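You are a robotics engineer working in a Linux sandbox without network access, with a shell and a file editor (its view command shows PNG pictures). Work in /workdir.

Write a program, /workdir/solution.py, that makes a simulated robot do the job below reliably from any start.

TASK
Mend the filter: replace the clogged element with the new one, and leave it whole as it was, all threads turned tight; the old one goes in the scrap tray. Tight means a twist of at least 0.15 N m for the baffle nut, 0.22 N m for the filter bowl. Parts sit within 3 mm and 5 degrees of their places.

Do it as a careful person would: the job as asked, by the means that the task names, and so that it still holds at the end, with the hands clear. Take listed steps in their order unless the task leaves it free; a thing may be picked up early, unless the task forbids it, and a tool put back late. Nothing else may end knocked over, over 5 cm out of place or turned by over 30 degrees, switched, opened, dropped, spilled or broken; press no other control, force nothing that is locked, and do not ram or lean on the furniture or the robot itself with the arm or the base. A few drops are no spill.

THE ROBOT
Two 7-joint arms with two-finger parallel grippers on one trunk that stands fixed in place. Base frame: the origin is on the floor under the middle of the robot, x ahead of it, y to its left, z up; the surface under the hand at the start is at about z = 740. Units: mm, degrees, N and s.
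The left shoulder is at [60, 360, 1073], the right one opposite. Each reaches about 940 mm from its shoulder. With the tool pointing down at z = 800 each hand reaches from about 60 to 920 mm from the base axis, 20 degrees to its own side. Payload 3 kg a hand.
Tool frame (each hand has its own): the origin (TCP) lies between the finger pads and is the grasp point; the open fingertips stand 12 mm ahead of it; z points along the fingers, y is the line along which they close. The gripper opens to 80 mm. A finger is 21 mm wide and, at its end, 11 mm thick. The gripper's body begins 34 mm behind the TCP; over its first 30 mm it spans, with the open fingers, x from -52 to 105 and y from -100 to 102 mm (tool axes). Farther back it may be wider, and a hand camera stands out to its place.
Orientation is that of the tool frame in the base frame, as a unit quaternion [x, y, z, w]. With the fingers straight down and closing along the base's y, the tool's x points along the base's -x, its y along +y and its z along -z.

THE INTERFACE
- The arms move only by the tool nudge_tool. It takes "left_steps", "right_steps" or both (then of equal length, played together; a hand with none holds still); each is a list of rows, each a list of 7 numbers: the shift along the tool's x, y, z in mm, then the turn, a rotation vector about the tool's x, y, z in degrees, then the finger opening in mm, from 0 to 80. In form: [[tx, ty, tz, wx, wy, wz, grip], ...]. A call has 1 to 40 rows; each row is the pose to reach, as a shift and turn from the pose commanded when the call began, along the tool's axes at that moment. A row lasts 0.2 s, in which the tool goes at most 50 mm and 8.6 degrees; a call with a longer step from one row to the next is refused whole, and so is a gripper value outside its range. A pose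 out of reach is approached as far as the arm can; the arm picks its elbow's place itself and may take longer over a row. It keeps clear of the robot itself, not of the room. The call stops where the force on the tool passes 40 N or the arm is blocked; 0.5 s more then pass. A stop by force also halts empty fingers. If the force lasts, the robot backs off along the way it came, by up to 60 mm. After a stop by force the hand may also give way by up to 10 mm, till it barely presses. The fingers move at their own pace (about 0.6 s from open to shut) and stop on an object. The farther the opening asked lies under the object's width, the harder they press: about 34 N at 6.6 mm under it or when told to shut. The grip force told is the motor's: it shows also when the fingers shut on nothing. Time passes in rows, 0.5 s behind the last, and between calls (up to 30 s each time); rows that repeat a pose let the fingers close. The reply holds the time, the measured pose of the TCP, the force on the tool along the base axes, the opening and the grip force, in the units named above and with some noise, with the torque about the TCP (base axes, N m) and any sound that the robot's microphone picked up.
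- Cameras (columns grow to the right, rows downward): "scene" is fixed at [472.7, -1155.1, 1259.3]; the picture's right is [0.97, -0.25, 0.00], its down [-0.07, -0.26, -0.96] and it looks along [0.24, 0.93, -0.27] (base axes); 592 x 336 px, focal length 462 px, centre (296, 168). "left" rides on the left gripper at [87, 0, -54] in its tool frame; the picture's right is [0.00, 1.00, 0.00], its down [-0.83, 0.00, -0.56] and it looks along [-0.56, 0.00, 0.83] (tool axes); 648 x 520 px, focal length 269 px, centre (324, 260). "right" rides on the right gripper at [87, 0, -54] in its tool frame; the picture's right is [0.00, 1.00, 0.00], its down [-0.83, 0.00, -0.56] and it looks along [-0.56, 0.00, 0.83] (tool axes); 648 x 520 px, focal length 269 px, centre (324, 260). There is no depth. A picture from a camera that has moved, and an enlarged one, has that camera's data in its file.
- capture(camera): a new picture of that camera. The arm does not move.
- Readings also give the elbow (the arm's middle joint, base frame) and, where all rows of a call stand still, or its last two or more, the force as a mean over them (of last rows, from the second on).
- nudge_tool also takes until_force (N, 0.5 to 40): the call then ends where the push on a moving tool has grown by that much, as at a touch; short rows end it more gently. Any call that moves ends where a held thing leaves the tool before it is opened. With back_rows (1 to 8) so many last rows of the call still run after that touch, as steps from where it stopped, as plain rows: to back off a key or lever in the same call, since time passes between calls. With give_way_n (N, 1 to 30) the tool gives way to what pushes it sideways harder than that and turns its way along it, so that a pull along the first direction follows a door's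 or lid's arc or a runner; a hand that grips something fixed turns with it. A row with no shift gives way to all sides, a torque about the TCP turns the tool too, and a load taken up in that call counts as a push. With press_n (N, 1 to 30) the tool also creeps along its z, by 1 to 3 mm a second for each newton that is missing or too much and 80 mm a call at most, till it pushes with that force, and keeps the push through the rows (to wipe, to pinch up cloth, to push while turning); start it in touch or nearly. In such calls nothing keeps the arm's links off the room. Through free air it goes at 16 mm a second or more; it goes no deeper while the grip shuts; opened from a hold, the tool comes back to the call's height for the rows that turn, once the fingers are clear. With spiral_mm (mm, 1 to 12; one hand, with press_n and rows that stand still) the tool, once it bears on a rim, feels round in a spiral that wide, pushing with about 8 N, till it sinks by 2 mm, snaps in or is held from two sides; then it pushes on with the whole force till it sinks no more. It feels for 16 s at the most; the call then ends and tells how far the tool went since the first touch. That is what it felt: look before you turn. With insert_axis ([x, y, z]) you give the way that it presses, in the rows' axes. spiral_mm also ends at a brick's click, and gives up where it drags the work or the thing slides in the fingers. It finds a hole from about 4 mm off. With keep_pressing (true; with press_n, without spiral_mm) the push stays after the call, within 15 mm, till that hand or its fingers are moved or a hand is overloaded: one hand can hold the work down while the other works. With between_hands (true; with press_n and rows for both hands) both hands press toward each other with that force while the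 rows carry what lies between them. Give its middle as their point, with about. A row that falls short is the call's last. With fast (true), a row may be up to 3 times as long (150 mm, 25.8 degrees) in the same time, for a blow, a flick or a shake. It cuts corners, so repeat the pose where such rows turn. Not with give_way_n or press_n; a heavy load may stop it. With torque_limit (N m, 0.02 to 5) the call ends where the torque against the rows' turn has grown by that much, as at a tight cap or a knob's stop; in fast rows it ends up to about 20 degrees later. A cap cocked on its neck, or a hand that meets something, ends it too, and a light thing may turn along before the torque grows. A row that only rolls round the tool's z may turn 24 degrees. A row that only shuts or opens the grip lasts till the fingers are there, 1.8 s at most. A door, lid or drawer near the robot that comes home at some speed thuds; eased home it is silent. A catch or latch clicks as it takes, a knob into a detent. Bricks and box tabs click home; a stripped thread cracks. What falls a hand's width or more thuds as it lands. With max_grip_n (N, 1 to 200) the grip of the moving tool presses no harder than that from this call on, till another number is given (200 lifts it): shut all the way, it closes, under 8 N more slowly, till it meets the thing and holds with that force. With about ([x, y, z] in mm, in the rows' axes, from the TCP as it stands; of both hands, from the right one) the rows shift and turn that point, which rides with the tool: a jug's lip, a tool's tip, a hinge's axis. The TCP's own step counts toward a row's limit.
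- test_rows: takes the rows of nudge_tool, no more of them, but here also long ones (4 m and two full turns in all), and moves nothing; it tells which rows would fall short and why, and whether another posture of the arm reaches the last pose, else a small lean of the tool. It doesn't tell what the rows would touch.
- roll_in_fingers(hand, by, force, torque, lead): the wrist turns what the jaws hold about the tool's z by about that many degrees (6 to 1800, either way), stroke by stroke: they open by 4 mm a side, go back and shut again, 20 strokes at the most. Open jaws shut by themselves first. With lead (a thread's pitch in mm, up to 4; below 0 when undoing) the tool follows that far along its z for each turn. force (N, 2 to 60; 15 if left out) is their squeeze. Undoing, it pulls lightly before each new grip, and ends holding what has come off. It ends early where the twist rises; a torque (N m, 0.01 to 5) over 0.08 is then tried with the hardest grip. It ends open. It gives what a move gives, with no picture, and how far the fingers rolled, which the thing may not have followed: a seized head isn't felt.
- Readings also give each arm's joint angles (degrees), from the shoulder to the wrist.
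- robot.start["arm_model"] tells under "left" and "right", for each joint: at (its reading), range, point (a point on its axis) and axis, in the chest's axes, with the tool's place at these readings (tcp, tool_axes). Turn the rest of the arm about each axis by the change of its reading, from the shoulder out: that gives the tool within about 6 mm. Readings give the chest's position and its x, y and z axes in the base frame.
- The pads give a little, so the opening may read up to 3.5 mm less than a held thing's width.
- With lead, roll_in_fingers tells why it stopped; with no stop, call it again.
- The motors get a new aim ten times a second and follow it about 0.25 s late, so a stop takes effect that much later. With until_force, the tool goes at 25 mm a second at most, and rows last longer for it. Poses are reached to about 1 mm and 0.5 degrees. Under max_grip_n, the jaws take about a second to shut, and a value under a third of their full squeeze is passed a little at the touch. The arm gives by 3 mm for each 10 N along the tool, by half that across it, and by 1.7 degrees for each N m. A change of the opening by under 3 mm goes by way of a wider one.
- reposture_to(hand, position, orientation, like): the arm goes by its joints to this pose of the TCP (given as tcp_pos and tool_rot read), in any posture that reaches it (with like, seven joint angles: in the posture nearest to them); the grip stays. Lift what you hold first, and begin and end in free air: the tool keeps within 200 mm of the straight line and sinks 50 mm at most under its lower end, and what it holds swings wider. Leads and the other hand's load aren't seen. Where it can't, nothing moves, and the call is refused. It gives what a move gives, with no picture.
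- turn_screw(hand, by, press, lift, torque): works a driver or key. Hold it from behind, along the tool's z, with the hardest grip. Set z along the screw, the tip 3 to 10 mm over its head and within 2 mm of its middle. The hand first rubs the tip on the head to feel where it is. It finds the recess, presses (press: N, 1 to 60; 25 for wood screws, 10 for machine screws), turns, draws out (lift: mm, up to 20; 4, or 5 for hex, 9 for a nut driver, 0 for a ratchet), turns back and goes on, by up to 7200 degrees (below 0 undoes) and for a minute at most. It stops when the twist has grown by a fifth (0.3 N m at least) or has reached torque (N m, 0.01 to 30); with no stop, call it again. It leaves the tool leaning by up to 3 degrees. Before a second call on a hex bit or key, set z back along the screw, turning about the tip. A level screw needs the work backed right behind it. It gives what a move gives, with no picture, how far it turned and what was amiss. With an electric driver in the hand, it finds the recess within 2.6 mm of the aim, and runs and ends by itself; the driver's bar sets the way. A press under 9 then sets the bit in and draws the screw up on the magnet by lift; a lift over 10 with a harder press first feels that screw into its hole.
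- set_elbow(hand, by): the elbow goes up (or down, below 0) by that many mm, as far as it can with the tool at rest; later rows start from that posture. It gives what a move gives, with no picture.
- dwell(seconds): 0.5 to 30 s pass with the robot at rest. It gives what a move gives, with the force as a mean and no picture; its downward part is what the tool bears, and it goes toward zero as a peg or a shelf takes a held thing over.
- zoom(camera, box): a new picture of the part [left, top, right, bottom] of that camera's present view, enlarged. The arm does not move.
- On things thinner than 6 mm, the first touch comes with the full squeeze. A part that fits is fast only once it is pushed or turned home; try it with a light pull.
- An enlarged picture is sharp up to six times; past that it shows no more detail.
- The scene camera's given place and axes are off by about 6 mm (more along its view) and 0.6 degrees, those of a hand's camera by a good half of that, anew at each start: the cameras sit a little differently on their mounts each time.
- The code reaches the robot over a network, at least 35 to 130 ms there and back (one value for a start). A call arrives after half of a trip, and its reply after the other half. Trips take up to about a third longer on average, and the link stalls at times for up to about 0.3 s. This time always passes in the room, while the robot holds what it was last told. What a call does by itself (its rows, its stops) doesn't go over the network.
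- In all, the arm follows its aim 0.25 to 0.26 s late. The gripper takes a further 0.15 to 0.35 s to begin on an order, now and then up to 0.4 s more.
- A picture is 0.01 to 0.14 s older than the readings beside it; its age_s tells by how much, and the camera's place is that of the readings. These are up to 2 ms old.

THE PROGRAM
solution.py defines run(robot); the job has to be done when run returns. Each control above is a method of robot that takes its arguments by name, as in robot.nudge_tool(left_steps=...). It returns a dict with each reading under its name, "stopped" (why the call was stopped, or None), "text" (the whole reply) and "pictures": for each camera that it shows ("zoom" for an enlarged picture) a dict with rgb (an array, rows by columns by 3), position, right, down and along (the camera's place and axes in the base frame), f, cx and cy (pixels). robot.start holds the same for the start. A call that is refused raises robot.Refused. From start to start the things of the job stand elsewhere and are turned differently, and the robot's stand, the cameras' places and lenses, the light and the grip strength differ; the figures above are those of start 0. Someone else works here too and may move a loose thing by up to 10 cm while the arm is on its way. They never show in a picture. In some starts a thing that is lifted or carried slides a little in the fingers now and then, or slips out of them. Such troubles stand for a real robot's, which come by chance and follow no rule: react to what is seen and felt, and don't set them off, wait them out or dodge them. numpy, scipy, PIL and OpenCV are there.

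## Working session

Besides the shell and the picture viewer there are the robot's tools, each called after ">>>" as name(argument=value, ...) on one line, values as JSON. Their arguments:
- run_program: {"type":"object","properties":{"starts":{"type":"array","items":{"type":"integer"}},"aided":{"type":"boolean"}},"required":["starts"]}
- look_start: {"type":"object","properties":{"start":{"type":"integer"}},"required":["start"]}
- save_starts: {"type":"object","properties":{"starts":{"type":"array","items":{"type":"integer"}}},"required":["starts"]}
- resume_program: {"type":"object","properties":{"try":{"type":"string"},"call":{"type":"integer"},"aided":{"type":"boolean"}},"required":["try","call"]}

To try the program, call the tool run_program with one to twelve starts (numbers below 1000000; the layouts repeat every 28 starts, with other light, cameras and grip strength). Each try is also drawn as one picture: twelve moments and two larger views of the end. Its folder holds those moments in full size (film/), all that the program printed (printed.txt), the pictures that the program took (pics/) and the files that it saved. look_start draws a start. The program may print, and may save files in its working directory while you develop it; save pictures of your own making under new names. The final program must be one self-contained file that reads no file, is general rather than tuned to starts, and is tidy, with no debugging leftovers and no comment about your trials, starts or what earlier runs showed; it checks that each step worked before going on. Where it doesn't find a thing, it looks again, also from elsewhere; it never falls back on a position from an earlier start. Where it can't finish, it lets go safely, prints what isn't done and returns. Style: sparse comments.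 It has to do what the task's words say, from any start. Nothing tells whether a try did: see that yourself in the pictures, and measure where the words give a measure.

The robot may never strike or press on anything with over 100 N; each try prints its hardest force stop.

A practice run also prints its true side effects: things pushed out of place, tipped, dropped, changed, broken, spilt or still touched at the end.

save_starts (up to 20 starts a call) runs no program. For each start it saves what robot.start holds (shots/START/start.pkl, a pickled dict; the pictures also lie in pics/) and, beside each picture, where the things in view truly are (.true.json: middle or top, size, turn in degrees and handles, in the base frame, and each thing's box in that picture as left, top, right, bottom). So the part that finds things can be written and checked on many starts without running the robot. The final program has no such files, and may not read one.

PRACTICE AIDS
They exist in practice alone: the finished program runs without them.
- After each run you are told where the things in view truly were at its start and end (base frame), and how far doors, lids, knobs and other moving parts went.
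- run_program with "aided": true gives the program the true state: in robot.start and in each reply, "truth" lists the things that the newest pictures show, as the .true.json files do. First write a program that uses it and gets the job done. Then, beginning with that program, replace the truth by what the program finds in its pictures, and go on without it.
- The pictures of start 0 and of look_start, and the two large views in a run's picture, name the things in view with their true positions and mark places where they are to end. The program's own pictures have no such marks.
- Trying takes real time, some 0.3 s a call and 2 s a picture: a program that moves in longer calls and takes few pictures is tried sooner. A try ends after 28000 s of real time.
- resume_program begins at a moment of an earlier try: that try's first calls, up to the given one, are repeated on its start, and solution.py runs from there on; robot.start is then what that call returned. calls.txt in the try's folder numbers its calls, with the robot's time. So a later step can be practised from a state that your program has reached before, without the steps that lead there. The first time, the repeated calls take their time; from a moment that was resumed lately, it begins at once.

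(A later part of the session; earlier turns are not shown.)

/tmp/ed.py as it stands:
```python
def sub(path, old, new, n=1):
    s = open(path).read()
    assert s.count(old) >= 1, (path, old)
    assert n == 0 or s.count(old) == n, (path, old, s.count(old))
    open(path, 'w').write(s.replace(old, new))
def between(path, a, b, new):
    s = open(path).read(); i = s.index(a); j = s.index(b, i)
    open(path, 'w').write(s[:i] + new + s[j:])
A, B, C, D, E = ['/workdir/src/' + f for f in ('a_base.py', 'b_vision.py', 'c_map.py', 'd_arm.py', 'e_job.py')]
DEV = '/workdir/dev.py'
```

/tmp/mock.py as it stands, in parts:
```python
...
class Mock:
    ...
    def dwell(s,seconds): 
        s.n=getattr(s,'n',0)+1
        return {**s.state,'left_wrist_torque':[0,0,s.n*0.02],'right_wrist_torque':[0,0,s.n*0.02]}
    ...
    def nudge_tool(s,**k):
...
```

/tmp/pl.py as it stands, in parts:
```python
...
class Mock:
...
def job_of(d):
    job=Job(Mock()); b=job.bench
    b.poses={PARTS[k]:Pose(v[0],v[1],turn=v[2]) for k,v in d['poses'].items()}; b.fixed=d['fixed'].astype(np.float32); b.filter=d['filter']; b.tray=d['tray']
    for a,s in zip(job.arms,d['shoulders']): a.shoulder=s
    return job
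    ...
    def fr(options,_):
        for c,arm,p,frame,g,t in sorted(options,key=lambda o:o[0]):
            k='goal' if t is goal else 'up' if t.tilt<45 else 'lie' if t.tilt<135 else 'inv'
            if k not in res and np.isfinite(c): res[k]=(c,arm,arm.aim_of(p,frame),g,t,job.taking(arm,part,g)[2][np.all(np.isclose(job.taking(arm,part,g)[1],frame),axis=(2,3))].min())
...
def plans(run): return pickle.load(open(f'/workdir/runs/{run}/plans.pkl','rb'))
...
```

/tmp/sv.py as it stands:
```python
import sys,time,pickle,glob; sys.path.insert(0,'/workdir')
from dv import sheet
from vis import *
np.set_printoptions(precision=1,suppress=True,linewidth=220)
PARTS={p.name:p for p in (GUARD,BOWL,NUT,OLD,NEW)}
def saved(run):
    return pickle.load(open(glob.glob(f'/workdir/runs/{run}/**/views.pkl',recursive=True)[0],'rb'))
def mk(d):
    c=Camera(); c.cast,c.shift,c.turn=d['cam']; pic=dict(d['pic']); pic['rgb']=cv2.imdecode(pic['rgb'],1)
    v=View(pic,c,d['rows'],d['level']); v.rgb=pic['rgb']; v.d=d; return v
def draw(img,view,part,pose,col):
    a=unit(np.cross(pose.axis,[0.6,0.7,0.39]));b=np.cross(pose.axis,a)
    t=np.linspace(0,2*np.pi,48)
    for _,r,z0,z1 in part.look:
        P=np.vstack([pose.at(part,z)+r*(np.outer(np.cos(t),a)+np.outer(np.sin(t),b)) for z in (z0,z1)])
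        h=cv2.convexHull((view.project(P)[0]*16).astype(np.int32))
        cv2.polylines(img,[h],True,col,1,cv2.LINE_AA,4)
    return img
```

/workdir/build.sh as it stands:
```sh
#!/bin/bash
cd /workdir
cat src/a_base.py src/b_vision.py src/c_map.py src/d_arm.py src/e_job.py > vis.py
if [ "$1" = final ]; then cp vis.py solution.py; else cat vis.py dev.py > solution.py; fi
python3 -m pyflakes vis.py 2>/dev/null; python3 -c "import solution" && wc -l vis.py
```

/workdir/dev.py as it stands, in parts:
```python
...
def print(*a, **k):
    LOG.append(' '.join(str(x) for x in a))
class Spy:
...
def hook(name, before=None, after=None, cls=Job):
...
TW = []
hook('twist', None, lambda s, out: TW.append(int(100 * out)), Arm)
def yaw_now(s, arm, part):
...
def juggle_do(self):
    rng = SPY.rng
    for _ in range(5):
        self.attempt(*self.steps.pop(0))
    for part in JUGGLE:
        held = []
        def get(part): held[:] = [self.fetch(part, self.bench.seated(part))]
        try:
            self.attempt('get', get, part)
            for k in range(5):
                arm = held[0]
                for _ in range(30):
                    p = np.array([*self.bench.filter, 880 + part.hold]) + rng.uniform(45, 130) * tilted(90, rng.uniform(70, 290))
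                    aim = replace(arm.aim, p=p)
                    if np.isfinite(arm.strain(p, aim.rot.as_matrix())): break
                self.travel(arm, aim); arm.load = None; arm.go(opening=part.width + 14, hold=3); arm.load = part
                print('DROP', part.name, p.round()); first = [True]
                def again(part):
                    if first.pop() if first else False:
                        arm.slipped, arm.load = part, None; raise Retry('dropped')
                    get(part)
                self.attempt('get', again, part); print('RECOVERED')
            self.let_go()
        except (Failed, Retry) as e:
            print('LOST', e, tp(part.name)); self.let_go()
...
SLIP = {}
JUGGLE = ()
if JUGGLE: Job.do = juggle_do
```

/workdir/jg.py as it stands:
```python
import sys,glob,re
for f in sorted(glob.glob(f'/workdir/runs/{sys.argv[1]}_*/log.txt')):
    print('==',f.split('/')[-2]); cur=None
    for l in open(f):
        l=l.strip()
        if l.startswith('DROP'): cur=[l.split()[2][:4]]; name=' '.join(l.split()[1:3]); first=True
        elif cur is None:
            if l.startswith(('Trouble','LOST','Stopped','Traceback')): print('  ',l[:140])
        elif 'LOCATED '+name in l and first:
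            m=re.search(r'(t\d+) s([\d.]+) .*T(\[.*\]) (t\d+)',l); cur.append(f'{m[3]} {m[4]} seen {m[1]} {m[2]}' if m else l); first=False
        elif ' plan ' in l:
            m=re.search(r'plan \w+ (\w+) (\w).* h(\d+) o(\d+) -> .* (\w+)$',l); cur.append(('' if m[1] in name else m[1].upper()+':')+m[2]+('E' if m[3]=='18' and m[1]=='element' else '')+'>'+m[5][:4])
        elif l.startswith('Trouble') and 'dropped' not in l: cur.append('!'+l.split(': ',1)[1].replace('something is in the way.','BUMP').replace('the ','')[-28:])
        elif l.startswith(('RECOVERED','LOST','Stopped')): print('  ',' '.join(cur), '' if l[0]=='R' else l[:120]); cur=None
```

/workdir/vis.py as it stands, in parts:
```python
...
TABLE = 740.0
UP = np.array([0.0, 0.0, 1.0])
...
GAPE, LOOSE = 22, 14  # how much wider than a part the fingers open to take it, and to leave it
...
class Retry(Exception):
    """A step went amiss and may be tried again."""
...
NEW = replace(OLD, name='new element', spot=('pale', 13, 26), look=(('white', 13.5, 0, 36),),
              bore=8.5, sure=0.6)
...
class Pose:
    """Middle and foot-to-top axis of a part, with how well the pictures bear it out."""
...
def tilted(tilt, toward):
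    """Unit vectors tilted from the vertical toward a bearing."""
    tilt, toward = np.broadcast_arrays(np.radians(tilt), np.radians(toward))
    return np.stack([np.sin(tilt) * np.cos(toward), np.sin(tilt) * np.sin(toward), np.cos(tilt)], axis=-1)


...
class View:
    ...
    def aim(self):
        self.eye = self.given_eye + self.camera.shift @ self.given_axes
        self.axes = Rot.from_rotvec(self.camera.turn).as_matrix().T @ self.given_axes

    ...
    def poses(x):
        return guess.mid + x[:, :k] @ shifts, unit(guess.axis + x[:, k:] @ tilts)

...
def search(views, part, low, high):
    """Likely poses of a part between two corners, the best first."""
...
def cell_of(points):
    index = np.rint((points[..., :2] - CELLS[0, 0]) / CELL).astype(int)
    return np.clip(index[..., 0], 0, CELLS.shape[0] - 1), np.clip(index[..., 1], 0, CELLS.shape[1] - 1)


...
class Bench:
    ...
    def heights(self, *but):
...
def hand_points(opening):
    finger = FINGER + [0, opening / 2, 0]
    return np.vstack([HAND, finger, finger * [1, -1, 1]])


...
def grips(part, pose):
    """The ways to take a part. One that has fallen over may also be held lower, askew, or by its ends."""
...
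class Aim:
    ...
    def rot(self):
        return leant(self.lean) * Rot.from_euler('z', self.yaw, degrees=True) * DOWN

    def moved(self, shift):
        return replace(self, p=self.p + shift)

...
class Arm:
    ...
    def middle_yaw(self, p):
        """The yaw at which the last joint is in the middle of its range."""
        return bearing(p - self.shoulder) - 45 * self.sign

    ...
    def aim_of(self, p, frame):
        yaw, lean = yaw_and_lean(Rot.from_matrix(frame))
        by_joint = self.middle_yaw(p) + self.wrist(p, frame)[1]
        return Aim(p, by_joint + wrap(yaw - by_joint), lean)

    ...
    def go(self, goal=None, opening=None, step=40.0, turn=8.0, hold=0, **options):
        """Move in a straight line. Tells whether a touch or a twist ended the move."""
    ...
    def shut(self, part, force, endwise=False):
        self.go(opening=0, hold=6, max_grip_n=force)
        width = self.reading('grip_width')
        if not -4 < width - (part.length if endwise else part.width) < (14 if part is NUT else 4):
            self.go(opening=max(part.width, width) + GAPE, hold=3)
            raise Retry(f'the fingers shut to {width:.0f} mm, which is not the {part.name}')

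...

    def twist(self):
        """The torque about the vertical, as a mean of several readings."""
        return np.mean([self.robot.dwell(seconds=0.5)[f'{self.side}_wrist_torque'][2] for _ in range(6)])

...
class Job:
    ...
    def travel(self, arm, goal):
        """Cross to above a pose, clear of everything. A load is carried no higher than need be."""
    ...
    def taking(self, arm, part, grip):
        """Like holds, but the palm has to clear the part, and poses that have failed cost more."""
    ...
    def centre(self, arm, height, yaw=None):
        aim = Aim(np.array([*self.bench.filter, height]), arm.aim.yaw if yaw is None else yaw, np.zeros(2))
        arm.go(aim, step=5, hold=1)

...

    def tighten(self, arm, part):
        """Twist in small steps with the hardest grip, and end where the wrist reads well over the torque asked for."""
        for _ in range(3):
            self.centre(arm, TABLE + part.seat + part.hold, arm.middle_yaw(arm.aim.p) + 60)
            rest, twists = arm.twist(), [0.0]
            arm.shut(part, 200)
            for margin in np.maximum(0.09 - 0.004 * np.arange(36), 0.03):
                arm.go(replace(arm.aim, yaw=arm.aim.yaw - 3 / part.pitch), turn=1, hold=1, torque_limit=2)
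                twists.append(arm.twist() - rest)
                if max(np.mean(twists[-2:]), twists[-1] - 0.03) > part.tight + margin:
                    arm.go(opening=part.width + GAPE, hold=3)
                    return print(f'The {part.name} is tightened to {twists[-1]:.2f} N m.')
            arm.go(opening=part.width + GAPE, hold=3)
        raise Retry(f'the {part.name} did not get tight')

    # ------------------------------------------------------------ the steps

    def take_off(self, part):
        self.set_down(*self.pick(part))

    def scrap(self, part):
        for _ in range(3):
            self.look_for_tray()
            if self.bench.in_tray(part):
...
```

>>> run_program(starts=[20,4,8,13,17,24], aided=true)

```text
start 20: the program ran to its end; ended at 1132 s after 446 calls; force stops 0; side effects: none; picture: runs/033_start20/film.png
truly, at the start (base frame, mm): new element middle [685.0, -62.0, 758.0], turned -23.0 degrees; baffle nut middle [730.0, -140.0, 852.0], turned -90.0 degrees; filter bowl middle [730.0, -140.0, 847.0], turned -90.0 degrees; bowl guard middle [730.0, -140.0, 834.0], turned -90.0 degrees; clogged element middle [730.0, -140.0, 824.0], turned -90.0 degrees; flt scrap top [830.0, 50.0, 744.0], turned -90.0 degrees; front cap middle [689.0, -535.0, 766.0], turned -90.0 degrees; black barrel middle [802.0, -523.0, 809.0], turned 0.0 degrees; spares block middle [820.0, -320.0, 751.0], turned -90.0 degrees
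truly, at the end (base frame, mm): new element middle [730.0, -139.0, 824.0], turned -8.0 degrees; baffle nut middle [730.0, -140.0, 852.0], turned -125.0 degrees; filter bowl middle [730.0, -140.0, 848.0], turned -75.0 degrees; bowl guard middle [730.0, -140.0, 834.0], turned -91.0 degrees; clogged element middle [828.0, 51.0, 762.0], turned -101.0 degrees; flt scrap top [830.0, 50.0, 744.0], turned -90.0 degrees; front cap middle [689.0, -535.0, 766.0], turned -90.0 degrees

start 4: the program ran to its end; ended at 1082 s after 443 calls; force stops 0; side effects: none; picture: runs/033_start4/film.png
truly, at the start (base frame, mm): new element middle [796.0, -113.0, 758.0], turned -145.0 degrees; baffle nut middle [730.0, -90.0, 852.0], turned -90.0 degrees; filter bowl middle [730.0, -90.0, 847.0], turned -90.0 degrees; bowl guard middle [730.0, -90.0, 834.0], turned -90.0 degrees; clogged element middle [730.0, -90.0, 824.0], turned -90.0 degrees; flt scrap top [830.0, 100.0, 744.0], turned -90.0 degrees; scrap tray middle [830.0, 100.0, 755.0], turned -90.0 degrees; front cap middle [689.0, -485.0, 766.0], turned -90.0 degrees; spares block middle [820.0, -270.0, 751.0], turned -90.0 degrees; black barrel middle [802.0, -473.0, 809.0], turned 0.0 degrees
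truly, at the end (base frame, mm): new element middle [729.0, -89.0, 824.0], turned -145.0 degrees; baffle nut middle [730.0, -90.0, 852.0], turned -109.0 degrees; filter bowl middle [730.0, -90.0, 847.0], turned -76.0 degrees; bowl guard middle [730.0, -90.0, 834.0], turned -90.0 degrees; clogged element middle [829.0, 100.0, 762.0], turned -89.0 degrees; flt scrap top [830.0, 100.0, 744.0], turned -90.0 degrees; front cap middle [689.0, -485.0, 766.0], turned -90.0 degrees; buffer ring middle [695.0, -555.0, 766.0], turned 0.0 degrees; black barrel middle [802.0, -473.0, 809.0], turned 0.0 degrees; barrel board middle [740.0, -510.0, 752.0], turned -90.0 degrees

start 8: the program ran to its end; ended at 1125 s after 418 calls; force stops 0; side effects: none; picture: runs/033_start8/film.png
truly, at the start (base frame, mm): new element middle [727.0, -239.0, 758.0], turned -151.0 degrees; baffle nut middle [730.0, -40.0, 852.0], turned -90.0 degrees; filter bowl middle [730.0, -40.0, 847.0], turned -90.0 degrees; bowl guard middle [730.0, -40.0, 834.0], turned -90.0 degrees; clogged element middle [730.0, -40.0, 824.0], turned -90.0 degrees; flt scrap top [830.0, 150.0, 744.0], turned -90.0 degrees; black barrel middle [802.0, -423.0, 809.0], turned 0.0 degrees; front cap middle [689.0, -435.0, 766.0], turned -90.0 degrees; buffer ring middle [695.0, -505.0, 766.0], turned 0.0 degrees; piston rod middle [802.0, -502.0, 843.0], turned 0.0 degrees; barrel board middle [740.0, -460.0, 752.0], turned -90.0 degrees; spares block middle [820.0, -220.0, 751.0], turned -90.0 degrees; scrap tray middle [830.0, 150.0, 755.0], turned -90.0 degrees
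truly, at the end (base frame, mm): new element middle [731.0, -40.0, 824.0], turned -152.0 degrees; baffle nut middle [730.0, -40.0, 852.0], turned 129.0 degrees; filter bowl middle [730.0, -40.0, 848.0], turned -68.0 degrees; bowl guard middle [730.0, -40.0, 834.0], turned -90.0 degrees; clogged element middle [833.0, 142.0, 762.0], turned 7.0 degrees; flt scrap top [830.0, 150.0, 744.0], turned -90.0 degrees; front cap middle [689.0, -435.0, 766.0], turned -90.0 degrees; buffer ring middle [695.0, -505.0, 766.0], turned 0.0 degrees; black barrel middle [802.0, -423.0, 809.0], turned 0.0 degrees; barrel board middle [740.0, -460.0, 752.0], turned -90.0 degrees

start 13: the program ran to its end; ended at 1306 s after 474 calls; force stops 0; side effects: none; picture: runs/033_start13/film.png
truly, at the start (base frame, mm): new element middle [652.0, -104.0, 752.0], turned 80.0 degrees; baffle nut middle [730.0, -90.0, 852.0], turned -90.0 degrees; filter bowl middle [730.0, -90.0, 847.0], turned -90.0 degrees; bowl guard middle [730.0, -90.0, 834.0], turned -90.0 degrees; clogged element middle [730.0, -90.0, 824.0], turned -90.0 degrees; flt scrap top [830.0, 100.0, 744.0], turned -90.0 degrees; front cap middle [689.0, -485.0, 766.0], turned -90.0 degrees; black barrel middle [802.0, -473.0, 809.0], turned 0.0 degrees; scrap tray middle [830.0, 100.0, 755.0], turned -90.0 degrees; spares block middle [820.0, -270.0, 751.0], turned -90.0 degrees
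truly, at the end (base frame, mm): new element middle [730.0, -89.0, 824.0], turned -114.0 degrees; baffle nut middle [730.0, -90.0, 852.0], turned 162.0 degrees; filter bowl middle [730.0, -90.0, 848.0], turned -18.0 degrees; bowl guard middle [730.0, -90.0, 834.0], turned -89.0 degrees; clogged element middle [829.0, 100.0, 762.0], turned -89.0 degrees; flt scrap top [830.0, 100.0, 744.0], turned -90.0 degrees; front cap middle [689.0, -485.0, 766.0], turned -90.0 degrees; buffer ring middle [695.0, -555.0, 766.0], turned 0.0 degrees; black barrel middle [802.0, -473.0, 809.0], turned 0.0 degrees; barrel board middle [740.0, -510.0, 752.0], turned -90.0 degrees

start 17: the program ran to its end; ended at 1132 s after 433 calls; force stops 0; side effects: none; picture: runs/033_start17/film.png
truly, at the start (base frame, mm): new element middle [784.0, -246.0, 758.0], turned -23.0 degrees; baffle nut middle [730.0, 10.0, 852.0], turned -90.0 degrees; filter bowl middle [730.0, 10.0, 847.0], turned -90.0 degrees; bowl guard middle [730.0, 10.0, 834.0], turned -90.0 degrees; clogged element middle [730.0, 10.0, 824.0], turned -90.0 degrees; flt scrap top [869.0, -66.0, 744.0], turned 5.0 degrees; front cap middle [689.0, -385.0, 766.0], turned -90.0 degrees; black barrel middle [802.0, -373.0, 809.0], turned 0.0 degrees; buffer ring middle [695.0, -455.0, 766.0], turned 0.0 degrees; piston rod middle [802.0, -452.0, 843.0], turned 0.0 degrees; barrel board middle [740.0, -410.0, 752.0], turned -90.0 degrees; rear cap middle [693.0, -580.0, 837.0], turned -90.0 degrees
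truly, at the end (base frame, mm): new element middle [730.0, 10.0, 824.0], turned 38.0 degrees; baffle nut middle [730.0, 10.0, 852.0], turned -110.0 degrees; filter bowl middle [730.0, 10.0, 848.0], turned -58.0 degrees; bowl guard middle [730.0, 10.0, 834.0], turned -91.0 degrees; clogged element middle [871.0, -65.0, 762.0], turned -45.0 degrees; flt scrap top [869.0, -66.0, 744.0], turned 5.0 degrees; front cap middle [689.0, -385.0, 766.0], turned -90.0 degrees; buffer ring middle [695.0, -455.0, 766.0], turned 0.0 degrees; black barrel middle [802.0, -373.0, 809.0], turned 0.0 degrees; barrel board middle [740.0, -410.0, 752.0], turned -90.0 degrees; rear cap middle [693.0, -580.0, 837.0], turned -90.0 degrees; piston rod middle [802.0, -452.0, 843.0], turned 0.0 degrees

start 24: the program ran to its end; ended at 1221 s after 483 calls; force stops 0; side effects: none; picture: runs/033_start24/film.png
truly, at the start (base frame, mm): new element middle [720.0, -127.0, 758.0], turned -61.0 degrees; baffle nut middle [730.0, 10.0, 852.0], turned -90.0 degrees; filter bowl middle [730.0, 10.0, 847.0], turned -90.0 degrees; bowl guard middle [730.0, 10.0, 834.0], turned -90.0 degrees; clogged element middle [730.0, 10.0, 824.0], turned -90.0 degrees; flt scrap top [830.0, 200.0, 744.0], turned -90.0 degrees; black barrel middle [802.0, -373.0, 809.0], turned 0.0 degrees; front cap middle [689.0, -385.0, 766.0], turned -90.0 degrees; piston rod middle [802.0, -452.0, 843.0], turned 0.0 degrees; buffer ring middle [695.0, -455.0, 766.0], turned 0.0 degrees; barrel board middle [740.0, -410.0, 752.0], turned -90.0 degrees
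truly, at the end (base frame, mm): new element middle [730.0, 10.0, 824.0], turned 33.0 degrees; baffle nut middle [730.0, 10.0, 852.0], turned -111.0 degrees; filter bowl middle [730.0, 10.0, 848.0], turned -105.0 degrees; bowl guard middle [730.0, 10.0, 834.0], turned -90.0 degrees; clogged element middle [831.0, 201.0, 762.0], turned -89.0 degrees; flt scrap top [830.0, 200.0, 744.0], turned -90.0 degrees; front cap middle [689.0, -385.0, 766.0], turned -90.0 degrees; buffer ring middle [695.0, -455.0, 766.0], turned 0.0 degrees; black barrel middle [802.0, -373.0, 809.0], turned 0.0 degrees; barrel board middle [740.0, -410.0, 752.0], turned -90.0 degrees; rear cap middle [693.0, -580.0, 837.0], turned -90.0 degrees; piston rod middle [802.0, -452.0, 843.0], turned 0.0 degrees
```

```bash
cd /workdir && for d in runs/033_*; do echo "== $d"; grep -E "Trouble|Stopped|Error|END|tightened|slip|left the tool" $d/log.txt | cut -c1-140; done; grep -E "engaged|twists|rolled T" runs/033_start{8,13}/log.txt | cut -c1-170
```

```text
== runs/033_start13
   t230 r [727.5, -90.5, 919.9] w19.3 F[0, 0, 2] row 3: the held thing left the tool 
Trouble on the way to take off the filter bowl: the filter bowl slipped from the fingers.
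The baffle nut is tightened to 0.25 N m.
The filter bowl is tightened to 0.37 N m.
END t 1306.4 elbows [363. 422.  37.  45.] cpu 61.576237289
== runs/033_start17
The baffle nut is tightened to 0.28 N m.
The filter bowl is tightened to 0.37 N m.
END t 1132.4 elbows [363. 392.  40.  41.] cpu 34.723453027
== runs/033_start20
The baffle nut is tightened to 0.22 N m.
The filter bowl is tightened to 0.34 N m.
END t 1132.4 elbows [365. 434.  39.  41.] cpu 35.217077313
== runs/033_start24
Trouble on the way to fit the new element: the new element is not where it was.
The baffle nut is tightened to 0.22 N m.
The filter bowl is tightened to 0.36 N m.
END t 1221.1 elbows [365. 373.  40.  42.] cpu 62.490367077
== runs/033_start4
   t90 r [727.7, -91.9, 994.0] w21.5 F[0, 0, 0] row 5: the held thing left the tool 
Trouble on the way to take off the bowl guard: the bowl guard slipped from the fingers.
The baffle nut is tightened to 0.21 N m.
The filter bowl is tightened to 0.45 N m.
END t 1081.9 elbows [364. 419.  40.  42.] cpu 41.76249706
== runs/033_start8
   t501 l [791.2, 74.4, 859.4] w10.5 F[0, 0, 0] row 4: the held thing left the tool ['heard: thud']
Trouble on the way to put the clogged element in the scrap tray: the clogged element slipped from the fingers.
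The baffle nut is tightened to 0.24 N m.
The filter bowl is tightened to 0.34 N m.
END t 1125.0 elbows [364. 408.  42.  41.] cpu 41.208997606
runs/033_start8/log.txt:  engaged T[730, -40, 858] t0 y158
runs/033_start8/log.txt:  rolled T[730, -40, 852] t0 y146
runs/033_start8/log.txt:  twists [0, -15, 0, 2, 10, 12, 14, 12, 20, 23] T[730, -40, 852] t0 y129
runs/033_start8/log.txt:  engaged T[730, -40, 854] t0 y-71
runs/033_start8/log.txt:  rolled T[730, -40, 848] t0 y-67
runs/033_start8/log.txt:  twists [0, 24, 34] T[730, -40, 848] t0 y-68
runs/033_start13/log.txt:  engaged T[730, -90, 858] t0 y-173
runs/033_start13/log.txt:  rolled T[730, -90, 852] t0 y177
runs/033_start13/log.txt:  twists [-1, -4, -6, -8, -12, -1, 4, 6, 12, 8, 7, 21, 23] T[730, -90, 852] t0 y162
runs/033_start13/log.txt:  engaged T[730, -90, 854] t0 y-19
runs/033_start13/log.txt:  rolled T[730, -90, 848] t0 y-17
runs/033_start13/log.txt:  twists [0, 37] T[730, -90, 848] t0 y-18
```

```bash
cd /workdir && cat > tw.py <<'EOF'
import glob,re,sys,numpy as np
N=[];B=[]
for f in sorted(sum((glob.glob(f'/workdir/runs/{a}_*/log.txt') for a in sys.argv[1:]),[])):
    e=None
    for l in open(f):
        m=re.search(r'(engaged|rolled|twists).* T\[\d+, [-\d]+, (\d+)\] t\d+ y([-\d]+)',l)
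        if not m: continue
        if m[1]=='engaged': e=int(m[3])
        elif m[1]=='rolled': r=int(m[3])
        else:
            tw=eval(re.search(r'twists (\[.*?\])',l)[1]); w=lambda a:(a+180)%360-180
            (N if int(m[2])>850 else B).append((w(e-r),w(e-int(m[3])),tw[-1]-tw[0]))
for A in (N,B): print(sorted(A,key=lambda a:a[1]))
EOF
python3 tw.py 023 025 026 033
```

```text
[(8, 18, 24), (7, 21, 23), (10, 23, 20), (11, 24, 29), (12, 24, 22), (10, 25, 20), (12, 25, 26), (10, 25, 24), (8, 26, 27), (10, 26, 22), (11, 26, 17), (11, 26, 21), (10, 27, 26), (10, 27, 27), (12, 28, 20), (18, 28, 28), (10, 28, 21), (13, 28, 21), (12, 29, 23), (11, 30, 29), (12, 30, 26), (26, 42, 22)]
[(-6, -4, 35), (-4, -3, 38), (-4, -3, 34), (-5, -2, 34), (-2, -2, 36), (-2, -1, 37), (0, 0, 48), (0, 0, 41), (-1, 0, 35), (0, 1, 36), (0, 1, 46), (-2, 1, 36), (0, 1, 96), (1, 1, 54), (1, 1, 44), (1, 2, 39), (8, 8, 34), (15, 15, 36)]
```

```bash
cd /workdir && grep -lis "crack\|strip" e*.py runs/*/printed.txt runs/*/log.txt | head; grep -his "crack\|strip" runs/*/printed.txt runs/*/log.txt | head -5 | cut -c1-250; awk '{print $4}' runs/033_start8/calls.txt | uniq -c | awk '{n+=$1; printf "%s*%d@%d ", $2,$1,n}' | tr ' ' '\n' | grep -n -E "roll|dwell" | tr '\n' ' '
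```

```text
e7.py
e8.py
56:roll_in_fingers*1@80 58:roll_in_fingers*1@83 69:roll_in_fingers*1@110 71:roll_in_fingers*1@113 73:roll_in_fingers*1@116 133:roll_in_fingers*1@235 135:roll_in_fingers*1@238 137:roll_in_fingers*1@241 140:dwell*6@249 142:dwell*6@257 144:dwell*6@264 146:dwell*6@271 148:dwell*6@278 150:dwell*6@285 152:dwell*6@292 154:dwell*6@299 156:dwell*6@306 158:dwell*6@313 173:roll_in_fingers*1@344 175:roll_in_fingers*1@347 178:dwell*6@355 180:dwell*6@363 182:dwell*6@370 
```

```bash
cd /workdir && cat > solution.py <<'EOF'
import numpy as np
def run(robot):
    def tw(): return np.mean([robot.dwell(seconds=0.5)['right_wrist_torque'][2] for _ in range(16)])
    def yaw(): return [t['yaw'] for t in robot.capture(camera='right')['truth'] if t['name'] == 'baffle nut']
    d = [robot.dwell(seconds=s)['right_wrist_torque'][2] for s in [0.5] * 12 + [4] * 12]
    print(np.std(d[:12]).round(3), np.std(d[12:]).round(3))
    out = [(round(tw(), 2), yaw())]
    for i in range(16):
        r = robot.nudge_tool(right_steps=[[0, 0, 0, 0, 0, k, 0] for k in (1, 2, 3, 4, 5, 6, 6)])
        out.append((round(tw(), 2), yaw(), r.get('heard'), r['stopped']))
    robot.nudge_tool(right_steps=[[0, 0, 0, 0, 0, 0, 45]] * 4)
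    print(' '.join(' '.join(str(x) for x in o if x is not None) + ';' for o in out), 'rest', round(tw(), 2))
EOF
```

```text
(no output)
```

>>> resume_program(try="033_start8", call=313, aided=true)

```text
start 8: the program ran to its end; ended at 1320 s after 346 calls; force stops 0; side effects: flt old was dropped, not set down; picture: runs/034_start8/film.png
truly, at the start (base frame, mm): new element middle [727.0, -239.0, 758.0], turned -151.0 degrees; baffle nut middle [730.0, -40.0, 852.0], turned -90.0 degrees; filter bowl middle [730.0, -40.0, 847.0], turned -90.0 degrees; bowl guard middle [730.0, -40.0, 834.0], turned -90.0 degrees; clogged element middle [730.0, -40.0, 824.0], turned -90.0 degrees; flt scrap top [830.0, 150.0, 744.0], turned -90.0 degrees; black barrel middle [802.0, -423.0, 809.0], turned 0.0 degrees; front cap middle [689.0, -435.0, 766.0], turned -90.0 degrees; buffer ring middle [695.0, -505.0, 766.0], turned 0.0 degrees; piston rod middle [802.0, -502.0, 843.0], turned 0.0 degrees; barrel board middle [740.0, -460.0, 752.0], turned -90.0 degrees; spares block middle [820.0, -220.0, 751.0], turned -90.0 degrees; scrap tray middle [830.0, 150.0, 755.0], turned -90.0 degrees
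truly, at the end (base frame, mm): new element middle [731.0, -40.0, 824.0], turned -153.0 degrees; baffle nut middle [730.0, -40.0, 852.0], turned 126.0 degrees; filter bowl middle [616.0, -162.0, 791.0], turned -74.0 degrees; bowl guard middle [639.0, 100.0, 778.0], turned -89.0 degrees; clogged element middle [801.0, 22.0, 758.0], turned 114.0 degrees; flt scrap top [834.0, 150.0, 744.0], turned -87.0 degrees; spares block middle [820.0, -220.0, 751.0], turned -90.0 degrees; scrap tray middle [834.0, 150.0, 755.0], turned -87.0 degrees; leaflet middle [1050.0, 32.0, 873.0], turned -85.0 degrees; black barrel middle [802.0, -423.0, 809.0], turned 0.0 degrees; front cap middle [689.0, -435.0, 766.0], turned -90.0 degrees; barrel board middle [740.0, -460.0, 752.0], turned -90.0 degrees
0.046 0.07
0.03 [143.0]; 0.14 [138.0]; 0.19 [132.0]; 0.24 [127.0]; 0.24 [126.0]; 0.2 [125.0]; 0.1 [125.0]; -0.01 [125.0]; -0.1 [125.0]; -0.18 [127.0]; -0.05 [127.0]; 0.06 [127.0]; 0.07 [127.0]; 0.08 [127.0]; 0.09 [127.0]; 0.08 [126.0]; 0.11 [126.0]; rest 0.01
```

```bash
cd /tmp && cat > p42.py <<'EOF'
from ed import *
between(E, '    def tighten(self', '    # ------------------------------------------------------------ the steps', '''    def tighten(self, arm, part):
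        """Twist in small steps with the hardest grip, till the wrist reads well over the torque or the pads slip."""
        for _ in range(4):
            self.centre(arm, TABLE + part.seat + part.hold, arm.middle_yaw(arm.aim.p) + 60)
            rest, peak = arm.twist(24), 0.0
            arm.shut(part, 200)
            for _ in range(36):
                arm.go(replace(arm.aim, yaw=arm.aim.yaw - 3 / part.pitch), turn=1, hold=1, torque_limit=2)
                if peak or arm.twist(6) - rest > part.tight - 0.02:
                    twist = arm.twist(24) - rest
                    peak = max(peak, twist)
                    if twist > part.tight + 0.06 or twist < peak - 0.05:
                        break
            arm.go(opening=part.width + GAPE, hold=3)
            if peak > part.tight + 0.03:
                return print(f'The {part.name} is tightened to {peak:.2f} N m.')
        raise Retry(f'the {part.name} did not get tight')

''')
sub(D, '''    def twist(self):
        """The torque about the vertical, as a mean of several readings."""
        return np.mean([self.robot.dwell(seconds=0.5)[f'{self.side}_wrist_torque'][2] for _ in range(6)])''', '''    def twist(self, count):
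        """The torque about the vertical, as a mean of so many readings."""
        return np.mean([self.robot.dwell(seconds=0.5)[f'{self.side}_wrist_torque'][2] for _ in range(count)])''')
sub(DEV, "hook('twist', None, lambda s, out: TW.append(int(100 * out)), Arm)", "hook('twist', None, lambda s, out, n: TW.append(round(100 * out) + 0.0 if n > 6 else round(100 * out)), Arm)")
sub(DEV, "JUGGLE = ()", "JUGGLE = (NEW,)")
sub(DEV, "for k in range(5):", "for k in range(7):")
sub(DEV, """                self.travel(arm, aim); arm.load = None;""", """                self.travel(arm, aim); arm.go(arm.aim.moved(UP * rng.uniform(0, 40))); arm.load = None;""")
sub(DEV, "rng.uniform(45, 130) * tilted(90, rng.uniform(70, 290))", "rng.uniform(55, 130) * tilted(90, rng.uniform(60, 300))")
sub(DEV, """                    if first.pop() if first else False:
                        arm.slipped, arm.load = part, None; raise Retry('dropped')""", """                    if first.pop() if first else False:
                        arm.slipped, arm.load = part, None; raise Retry('dropped')""")
sub(DEV, """                self.travel(arm, aim); arm.go(arm.aim.moved(UP * rng.uniform(0, 40))); arm.load = None; arm.go(opening=part.width + 14, hold=3); arm.load = part""", """                try:
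                    self.travel(arm, aim); arm.go(arm.aim.moved(UP * rng.uniform(0, 40))); arm.load = None; arm.go(opening=part.width + 14, hold=3); arm.load = part; p = arm.aim.p
                except Retry: pass""")
EOF
python3 p42.py; cd /workdir; ./build.sh
```

```text
1371 vis.py
```

>>> run_program(starts=[0,5,10,14,20,26], aided=true)

```text
start 0: the program ran to its end; ended at 1572 s after 680 calls; force stops 0; side effects: flt new on the floor; picture: runs/035_start0/film.png
truly, at the start (base frame, mm): new element middle [690.0, -162.0, 764.0], turned -51.0 degrees; baffle nut middle [730.0, -90.0, 852.0], turned -90.0 degrees; filter bowl middle [730.0, -90.0, 847.0], turned -90.0 degrees; bowl guard middle [730.0, -90.0, 834.0], turned -90.0 degrees; clogged element middle [730.0, -90.0, 824.0], turned -90.0 degrees; flt scrap top [830.0, 100.0, 744.0], turned -90.0 degrees; spares block middle [674.0, -205.0, 751.0], turned -130.0 degrees; front cap middle [689.0, -485.0, 766.0], turned -90.0 degrees; scrap tray middle [830.0, 100.0, 755.0], turned -90.0 degrees; black barrel middle [802.0, -473.0, 809.0], turned 0.0 degrees; buffer ring middle [695.0, -555.0, 766.0], turned 0.0 degrees; barrel board middle [740.0, -510.0, 752.0], turned -90.0 degrees
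truly, at the end (base frame, mm): new element middle [489.0, -85.0, 18.0], turned 35.0 degrees; baffle nut middle [587.0, -165.0, 749.0], turned -82.0 degrees; filter bowl middle [665.0, 62.0, 791.0], turned -75.0 degrees; bowl guard middle [790.0, -254.0, 778.0], turned -87.0 degrees; clogged element middle [831.0, 100.0, 762.0], turned -89.0 degrees; flt scrap top [830.0, 100.0, 744.0], turned -90.0 degrees; front cap middle [689.0, -485.0, 766.0], turned -90.0 degrees; spares block middle [673.0, -205.0, 751.0], turned -130.0 degrees; buffer ring middle [695.0, -555.0, 766.0], turned 0.0 degrees; black barrel middle [802.0, -473.0, 809.0], turned 0.0 degrees

start 5: the program ran to its end; ended at 992 s after 449 calls; force stops 0; side effects: none; picture: runs/035_start5/film.png
truly, at the start (base frame, mm): new element middle [840.0, -326.0, 758.0], turned -15.0 degrees; baffle nut middle [730.0, -90.0, 852.0], turned -90.0 degrees; filter bowl middle [730.0, -90.0, 847.0], turned -90.0 degrees; bowl guard middle [730.0, -90.0, 834.0], turned -90.0 degrees; clogged element middle [730.0, -90.0, 824.0], turned -90.0 degrees; flt scrap top [830.0, 100.0, 744.0], turned -90.0 degrees; scrap tray middle [830.0, 100.0, 755.0], turned -90.0 degrees; front cap middle [689.0, -485.0, 766.0], turned -90.0 degrees; black barrel middle [802.0, -473.0, 809.0], turned 0.0 degrees; spares block middle [820.0, -270.0, 751.0], turned -90.0 degrees
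truly, at the end (base frame, mm): new element middle [854.0, 2.0, 758.0], turned -71.0 degrees; baffle nut middle [590.0, -163.0, 749.0], turned -83.0 degrees; filter bowl middle [667.0, 66.0, 791.0], turned -59.0 degrees; bowl guard middle [588.0, -28.0, 778.0], turned -91.0 degrees; clogged element middle [836.0, 95.0, 762.0], turned -88.0 degrees; flt scrap top [835.0, 98.0, 744.0], turned -90.0 degrees; front cap middle [689.0, -485.0, 766.0], turned -90.0 degrees; buffer ring middle [695.0, -555.0, 766.0], turned 0.0 degrees; black barrel middle [802.0, -473.0, 809.0], turned 0.0 degrees; barrel board middle [740.0, -510.0, 752.0], turned -90.0 degrees

start 10: the program ran to its end; ended at 1352 s after 637 calls; force stops 0; side effects: none; picture: runs/035_start10/film.png
truly, at the start (base frame, mm): new element middle [810.0, -181.0, 772.0], turned 45.0 degrees; baffle nut middle [730.0, -90.0, 852.0], turned -90.0 degrees; filter bowl middle [730.0, -90.0, 847.0], turned -90.0 degrees; bowl guard middle [730.0, -90.0, 834.0], turned -90.0 degrees; clogged element middle [730.0, -90.0, 824.0], turned -90.0 degrees; flt scrap top [830.0, 100.0, 744.0], turned -90.0 degrees; front cap middle [689.0, -485.0, 766.0], turned -90.0 degrees; black barrel middle [802.0, -473.0, 809.0], turned 0.0 degrees; buffer ring middle [695.0, -555.0, 766.0], turned 0.0 degrees; barrel board middle [740.0, -510.0, 752.0], turned -90.0 degrees; piston rod middle [802.0, -552.0, 843.0], turned 0.0 degrees
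truly, at the end (base frame, mm): new element middle [664.0, 63.0, 758.0], turned 98.0 degrees; baffle nut middle [798.0, -317.0, 749.0], turned -113.0 degrees; filter bowl middle [590.0, -154.0, 791.0], turned -75.0 degrees; bowl guard middle [676.0, -264.0, 778.0], turned -91.0 degrees; clogged element middle [828.0, 103.0, 762.0], turned -98.0 degrees; flt scrap top [830.0, 100.0, 744.0], turned -90.0 degrees; front cap middle [689.0, -485.0, 766.0], turned -90.0 degrees; buffer ring middle [695.0, -555.0, 766.0], turned 0.0 degrees; black barrel middle [802.0, -473.0, 809.0], turned 0.0 degrees

start 14: the program ran to its end; ended at 1084 s after 529 calls; force stops 0; side effects: flt new on the floor; picture: runs/035_start14/film.png
truly, at the start (base frame, mm): new element middle [815.0, -52.0, 758.0], turned -150.0 degrees; baffle nut middle [730.0, 10.0, 852.0], turned -90.0 degrees; filter bowl middle [730.0, 10.0, 847.0], turned -90.0 degrees; bowl guard middle [730.0, 10.0, 834.0], turned -90.0 degrees; clogged element middle [730.0, 10.0, 824.0], turned -90.0 degrees; flt scrap top [830.0, 200.0, 744.0], turned -90.0 degrees; front cap middle [689.0, -385.0, 766.0], turned -90.0 degrees; black barrel middle [802.0, -373.0, 809.0], turned 0.0 degrees; buffer ring middle [695.0, -455.0, 766.0], turned 0.0 degrees; barrel board middle [740.0, -410.0, 752.0], turned -90.0 degrees; piston rod middle [802.0, -452.0, 843.0], turned 0.0 degrees; spares block middle [820.0, -170.0, 751.0], turned -90.0 degrees; rear cap middle [693.0, -580.0, 837.0], turned -90.0 degrees
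truly, at the end (base frame, mm): new element middle [246.0, -201.0, 12.0], turned -140.0 degrees; baffle nut middle [591.0, -70.0, 749.0], turned -83.0 degrees; filter bowl middle [616.0, 130.0, 791.0], turned -75.0 degrees; bowl guard middle [700.0, -155.0, 778.0], turned -89.0 degrees; clogged element middle [835.0, 199.0, 762.0], turned -88.0 degrees; flt scrap top [830.0, 200.0, 744.0], turned -90.0 degrees; front cap middle [689.0, -385.0, 766.0], turned -90.0 degrees; buffer ring middle [695.0, -455.0, 766.0], turned 0.0 degrees; black barrel middle [802.0, -373.0, 809.0], turned 0.0 degrees; barrel board middle [740.0, -410.0, 752.0], turned -90.0 degrees; rear cap middle [693.0, -580.0, 837.0], turned -90.0 degrees; piston rod middle [802.0, -452.0, 843.0], turned 0.0 degrees

start 20: the program ran to its end; ended at 1238 s after 586 calls; force stops 0; side effects: none; picture: runs/035_start20/film.png
truly, at the start (base frame, mm): new element middle [685.0, -62.0, 758.0], turned -23.0 degrees; baffle nut middle [730.0, -140.0, 852.0], turned -90.0 degrees; filter bowl middle [730.0, -140.0, 847.0], turned -90.0 degrees; bowl guard middle [730.0, -140.0, 834.0], turned -90.0 degrees; clogged element middle [730.0, -140.0, 824.0], turned -90.0 degrees; flt scrap top [830.0, 50.0, 744.0], turned -90.0 degrees; front cap middle [689.0, -535.0, 766.0], turned -90.0 degrees; black barrel middle [802.0, -523.0, 809.0], turned 0.0 degrees; spares block middle [820.0, -320.0, 751.0], turned -90.0 degrees
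truly, at the end (base frame, mm):

start 26: the program ran to its end; ended at 1284 s after 621 calls; force stops 0; side effects: none; picture: runs/035_start26/film.png
truly, at the start (base frame, mm): new element middle [731.0, -207.0, 772.0], turned -38.0 degrees; baffle nut middle [730.0, -90.0, 852.0], turned -90.0 degrees; filter bowl middle [730.0, -90.0, 847.0], turned -90.0 degrees; bowl guard middle [730.0, -90.0, 834.0], turned -90.0 degrees; clogged element middle [730.0, -90.0, 824.0], turned -90.0 degrees; flt scrap top [830.0, 100.0, 744.0], turned -90.0 degrees; front cap middle [689.0, -485.0, 766.0], turned -90.0 degrees; black barrel middle [802.0, -473.0, 809.0], turned 0.0 degrees; spares block middle [754.0, -233.0, 751.0], turned -113.0 degrees; buffer ring middle [695.0, -555.0, 766.0], turned 0.0 degrees; barrel board middle [740.0, -510.0, 752.0], turned -90.0 degrees; piston rod middle [802.0, -552.0, 843.0], turned 0.0 degrees
truly, at the end (base frame, mm):
```

```bash
cd /workdir && python3 jg.py 035 | cut -c1-230; grep -h END runs/035_*/log.txt
```

```text
== 035_start0
   elem [766, -172, 758] t0 seen t0 0.92 r>goal 
   elem [489, -85, 18] t0 seen t90 0.45 r>spot !BUMP r>spot !BUMP NUT:r>spot r>spot !element is not where it was. r>spot !BUMP r>spot !BUMP r>spot !BUMP r>spot !BUMP LOST 8 tries to get failed T[489, -85, 18] t0 y35
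== 035_start10
   elem [631, -127, 758] t0 seen t0 0.91 r>goal 
   elem [680, 15, 758] t0 seen t0 0.91 BOWL:r>spot r>goal 
   elem [628, -100, 758] t0 seen t0 0.91 r>goal 
   elem [620, -57, 758] t0 seen t0 0.91 r>goal 
   elem [611, -92, 758] t0 seen t0 0.91 r>goal 
   elem [745, -248, 752] t90 seen t90 0.83 r>spot !m, which is not new element. GUARD:r>spot r>spot r>goal 
   elem [715, 37, 752] t90 seen t90 0.87 GUARD:r>spot l>spot r>goal 
== 035_start14
   elem [246, -201, 12] t90 seen t90 0.45 rE>LYIN !BUMP rE>LYIN !BUMP rE>LYIN !BUMP rE>LYIN !BUMP rE>LYIN !BUMP rE>LYIN !BUMP rE>LYIN !BUMP LOST 8 tries to get failed T[246, -201, 12] t90 y-140
== 035_start20
   elem [759, -59, 758] t0 seen t0 0.93 r>goal 
   elem [717, -219, 757] t104 seen t90 0.88 GUARD:r>spot r>spot !element is not where it was. r>goal 
   elem [715, -234, 758] t0 seen t0 0.91 r>goal 
   elem [638, -92, 758] t0 seen t0 0.91 r>goal 
   elem [709, 79, 752] t90 seen t90 0.92 BOWL:r>spot l>spot r>goal 
   elem [667, -144, 758] t180 seen t0 0.91 r>goal 
   elem [713, -24, 758] t180 seen t0 0.93 r>goal 
== 035_start26
   elem [765, 0, 758] t0 seen t0 0.95 l>goal 
   elem [665, -36, 758] t0 seen t0 0.92 r>goal 
   elem [659, -182, 758] t0 seen t0 0.92 r>goal 
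   elem [683, -343, 752] t90 seen t90 0.80 BOWL:r>spot r>spot r>goal 
   elem [847, -19, 752] t90 seen t90 0.91 r>LYIN r>spot r>goal 
   elem [702, -311, 752] t90 seen t90 0.98 r>spot r>goal 
   elem [651, -245, 752] t90 seen t90 1.00 r>spot r>goal 
== 035_start5
   elem [731, -186, 752] t90 seen t90 0.90 GUARD:r>spot r>spot r>goal 
   elem [854, 2, 758] t180 seen t0 0.94 r>spot !BUMP r>spot !BUMP r>spot !BUMP r>spot !BUMP l>spot !BUMP r>spot !BUMP l>spot !BUMP LOST 8 tries to get failed T[854, 2, 758] t180 y-71
END t 1572.1 elbows [366. 682.  38. 101.] cpu 284.522242427
END t 1351.8 elbows [364. 421.  82.  47.] cpu 193.03607199
END t 1083.6 elbows [366. 424.  41.  42.] cpu 162.024827199
END t 1238.2 elbows [364. 434.  48.  45.] cpu 152.021198873
END t 1283.7 elbows [366. 570.  47.  70.] cpu 169.4614641
END t 991.7 elbows [364. 417.  36.  63.] cpu 94.416833424
```

```bash
cd /workdir && grep -E "plan new|touch|blocked|test:" runs/035_start5/log.txt | tail -15 | cut -c1-150; cd /tmp; cat > t35.py <<'EOF'
from pl import *
import sys
ims=[]
run=sys.argv[1]; D=plans(run); d=D[int(sys.argv[2])]
job=job_of(d); b=job.bench; part=PARTS[d['part']]
goal=d['goal'] and Pose(*d['goal'],slack=d['tilt'])
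for arm in job.arms:
    g=next(grips(part,b.poses[part])); p,fr,c=job.taking(arm,part,g); i=np.unravel_index(c.argmin(),c.shape); aim=arm.aim_of(p[i],fr[i]); print(arm.side,'%.0f'%c[i],aim)
    H=b.heights(); im=cv2.applyColorMap(np.clip((H-740)*2,0,255).astype(np.uint8),cv2.COLORMAP_TURBO)
    pts=aim.p+aim.rot.apply(hand_points(g.opening)); H=b.heights(part); i,j=cell_of(pts)
    im=cv2.resize(im,None,fx=2,fy=2,interpolation=0)
    for a,bb,bad in zip(i,j,(pts[:,2]<H[i,j])): im[2*a:2*a+2,2*bb:2*bb+2]=(255,255,255) if not bad else (0,0,255)
    y=int(b.filter[1]+700); ims.append(im[::-1,::-1][0:460,1160-y-260:1160-y+300])
cv2.imwrite('/tmp/o.png',np.hstack(ims))
EOF
python3 t35.py 035_start5 -7
```

```text
   test: left hand would fall short: row 6, 7 (row 6: joint 7 at its end (1 is at the shoulder); short by 6.0 mm and 21.0 degrees
   test: left hand would fall short: row 6, 7 (row 6: joint 7 at its end (1 is at the shoulder); short by 11.0 mm and 36.0 degree
  t874 #388 plan new element left [854.    1.7 767. ] yaw -30 [ 30.3 -17.5] h27 o48 -> [590. 118. 758.] spot
   t888 l [845.8, 7.7, 784.0] w47.6 F[0, -1, 1] row 4: touch 
   test: left hand would fall short: row 6, 7 (row 6: the arm is stretched; short by 47.0 mm and 157.0 degrees; another posture o
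   test: left hand would fall short: row 6, 7 (row 6: the arm is stretched; short by 47.0 mm and 157.0 degrees; another posture o
   test: left hand would fall short: row 6, 7 (row 6: joint 7 at its end (1 is at the shoulder); short by 11.0 mm and 37.0 degree
   test: left hand would fall short: row 6, 7 (row 6: joint 7 at its end (1 is at the shoulder); short by 11.0 mm and 37.0 degree
  t922 #416 plan new element right [854.5   1.4 767. ] yaw 180 [40. -0.] h27 o48 -> [ 696. -254.  758.] spot
   t937 r [814.9, 3.2, 821.3] w47.5 F[1, 2, 0] row 16: touch 
   test: left hand would fall short: row 6, 7 (row 6: the arm is stretched; short by 47.0 mm and 154.0 degrees; another posture o
   test: left hand would fall short: row 6, 7 (row 6: the arm is stretched; short by 47.0 mm and 154.0 degrees; another posture o
   test: left hand would fall short: row 6, 7 (row 6: joint 7 at its end (1 is at the shoulder); short by 10.0 mm and 37.0 degree
  t968 #438 plan new element left [854.4   1.6 767. ] yaw -30 [ 30.3 -17.5] h27 o48 -> [590. 118. 758.] spot
   t982 l [844.5, 6.2, 786.3] w48.2 F[0, 0, 0] row 4: touch 
right 92 Aim(p=array([852.4,   0.2, 767. ]), yaw=np.float64(210.00000000000006), lean=array([30.3, 17.5]))
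left 140 Aim(p=array([852.4,   0.2, 767. ]), yaw=np.float64(-209.99999999999997), lean=array([ 30.3, -17.5]))
```

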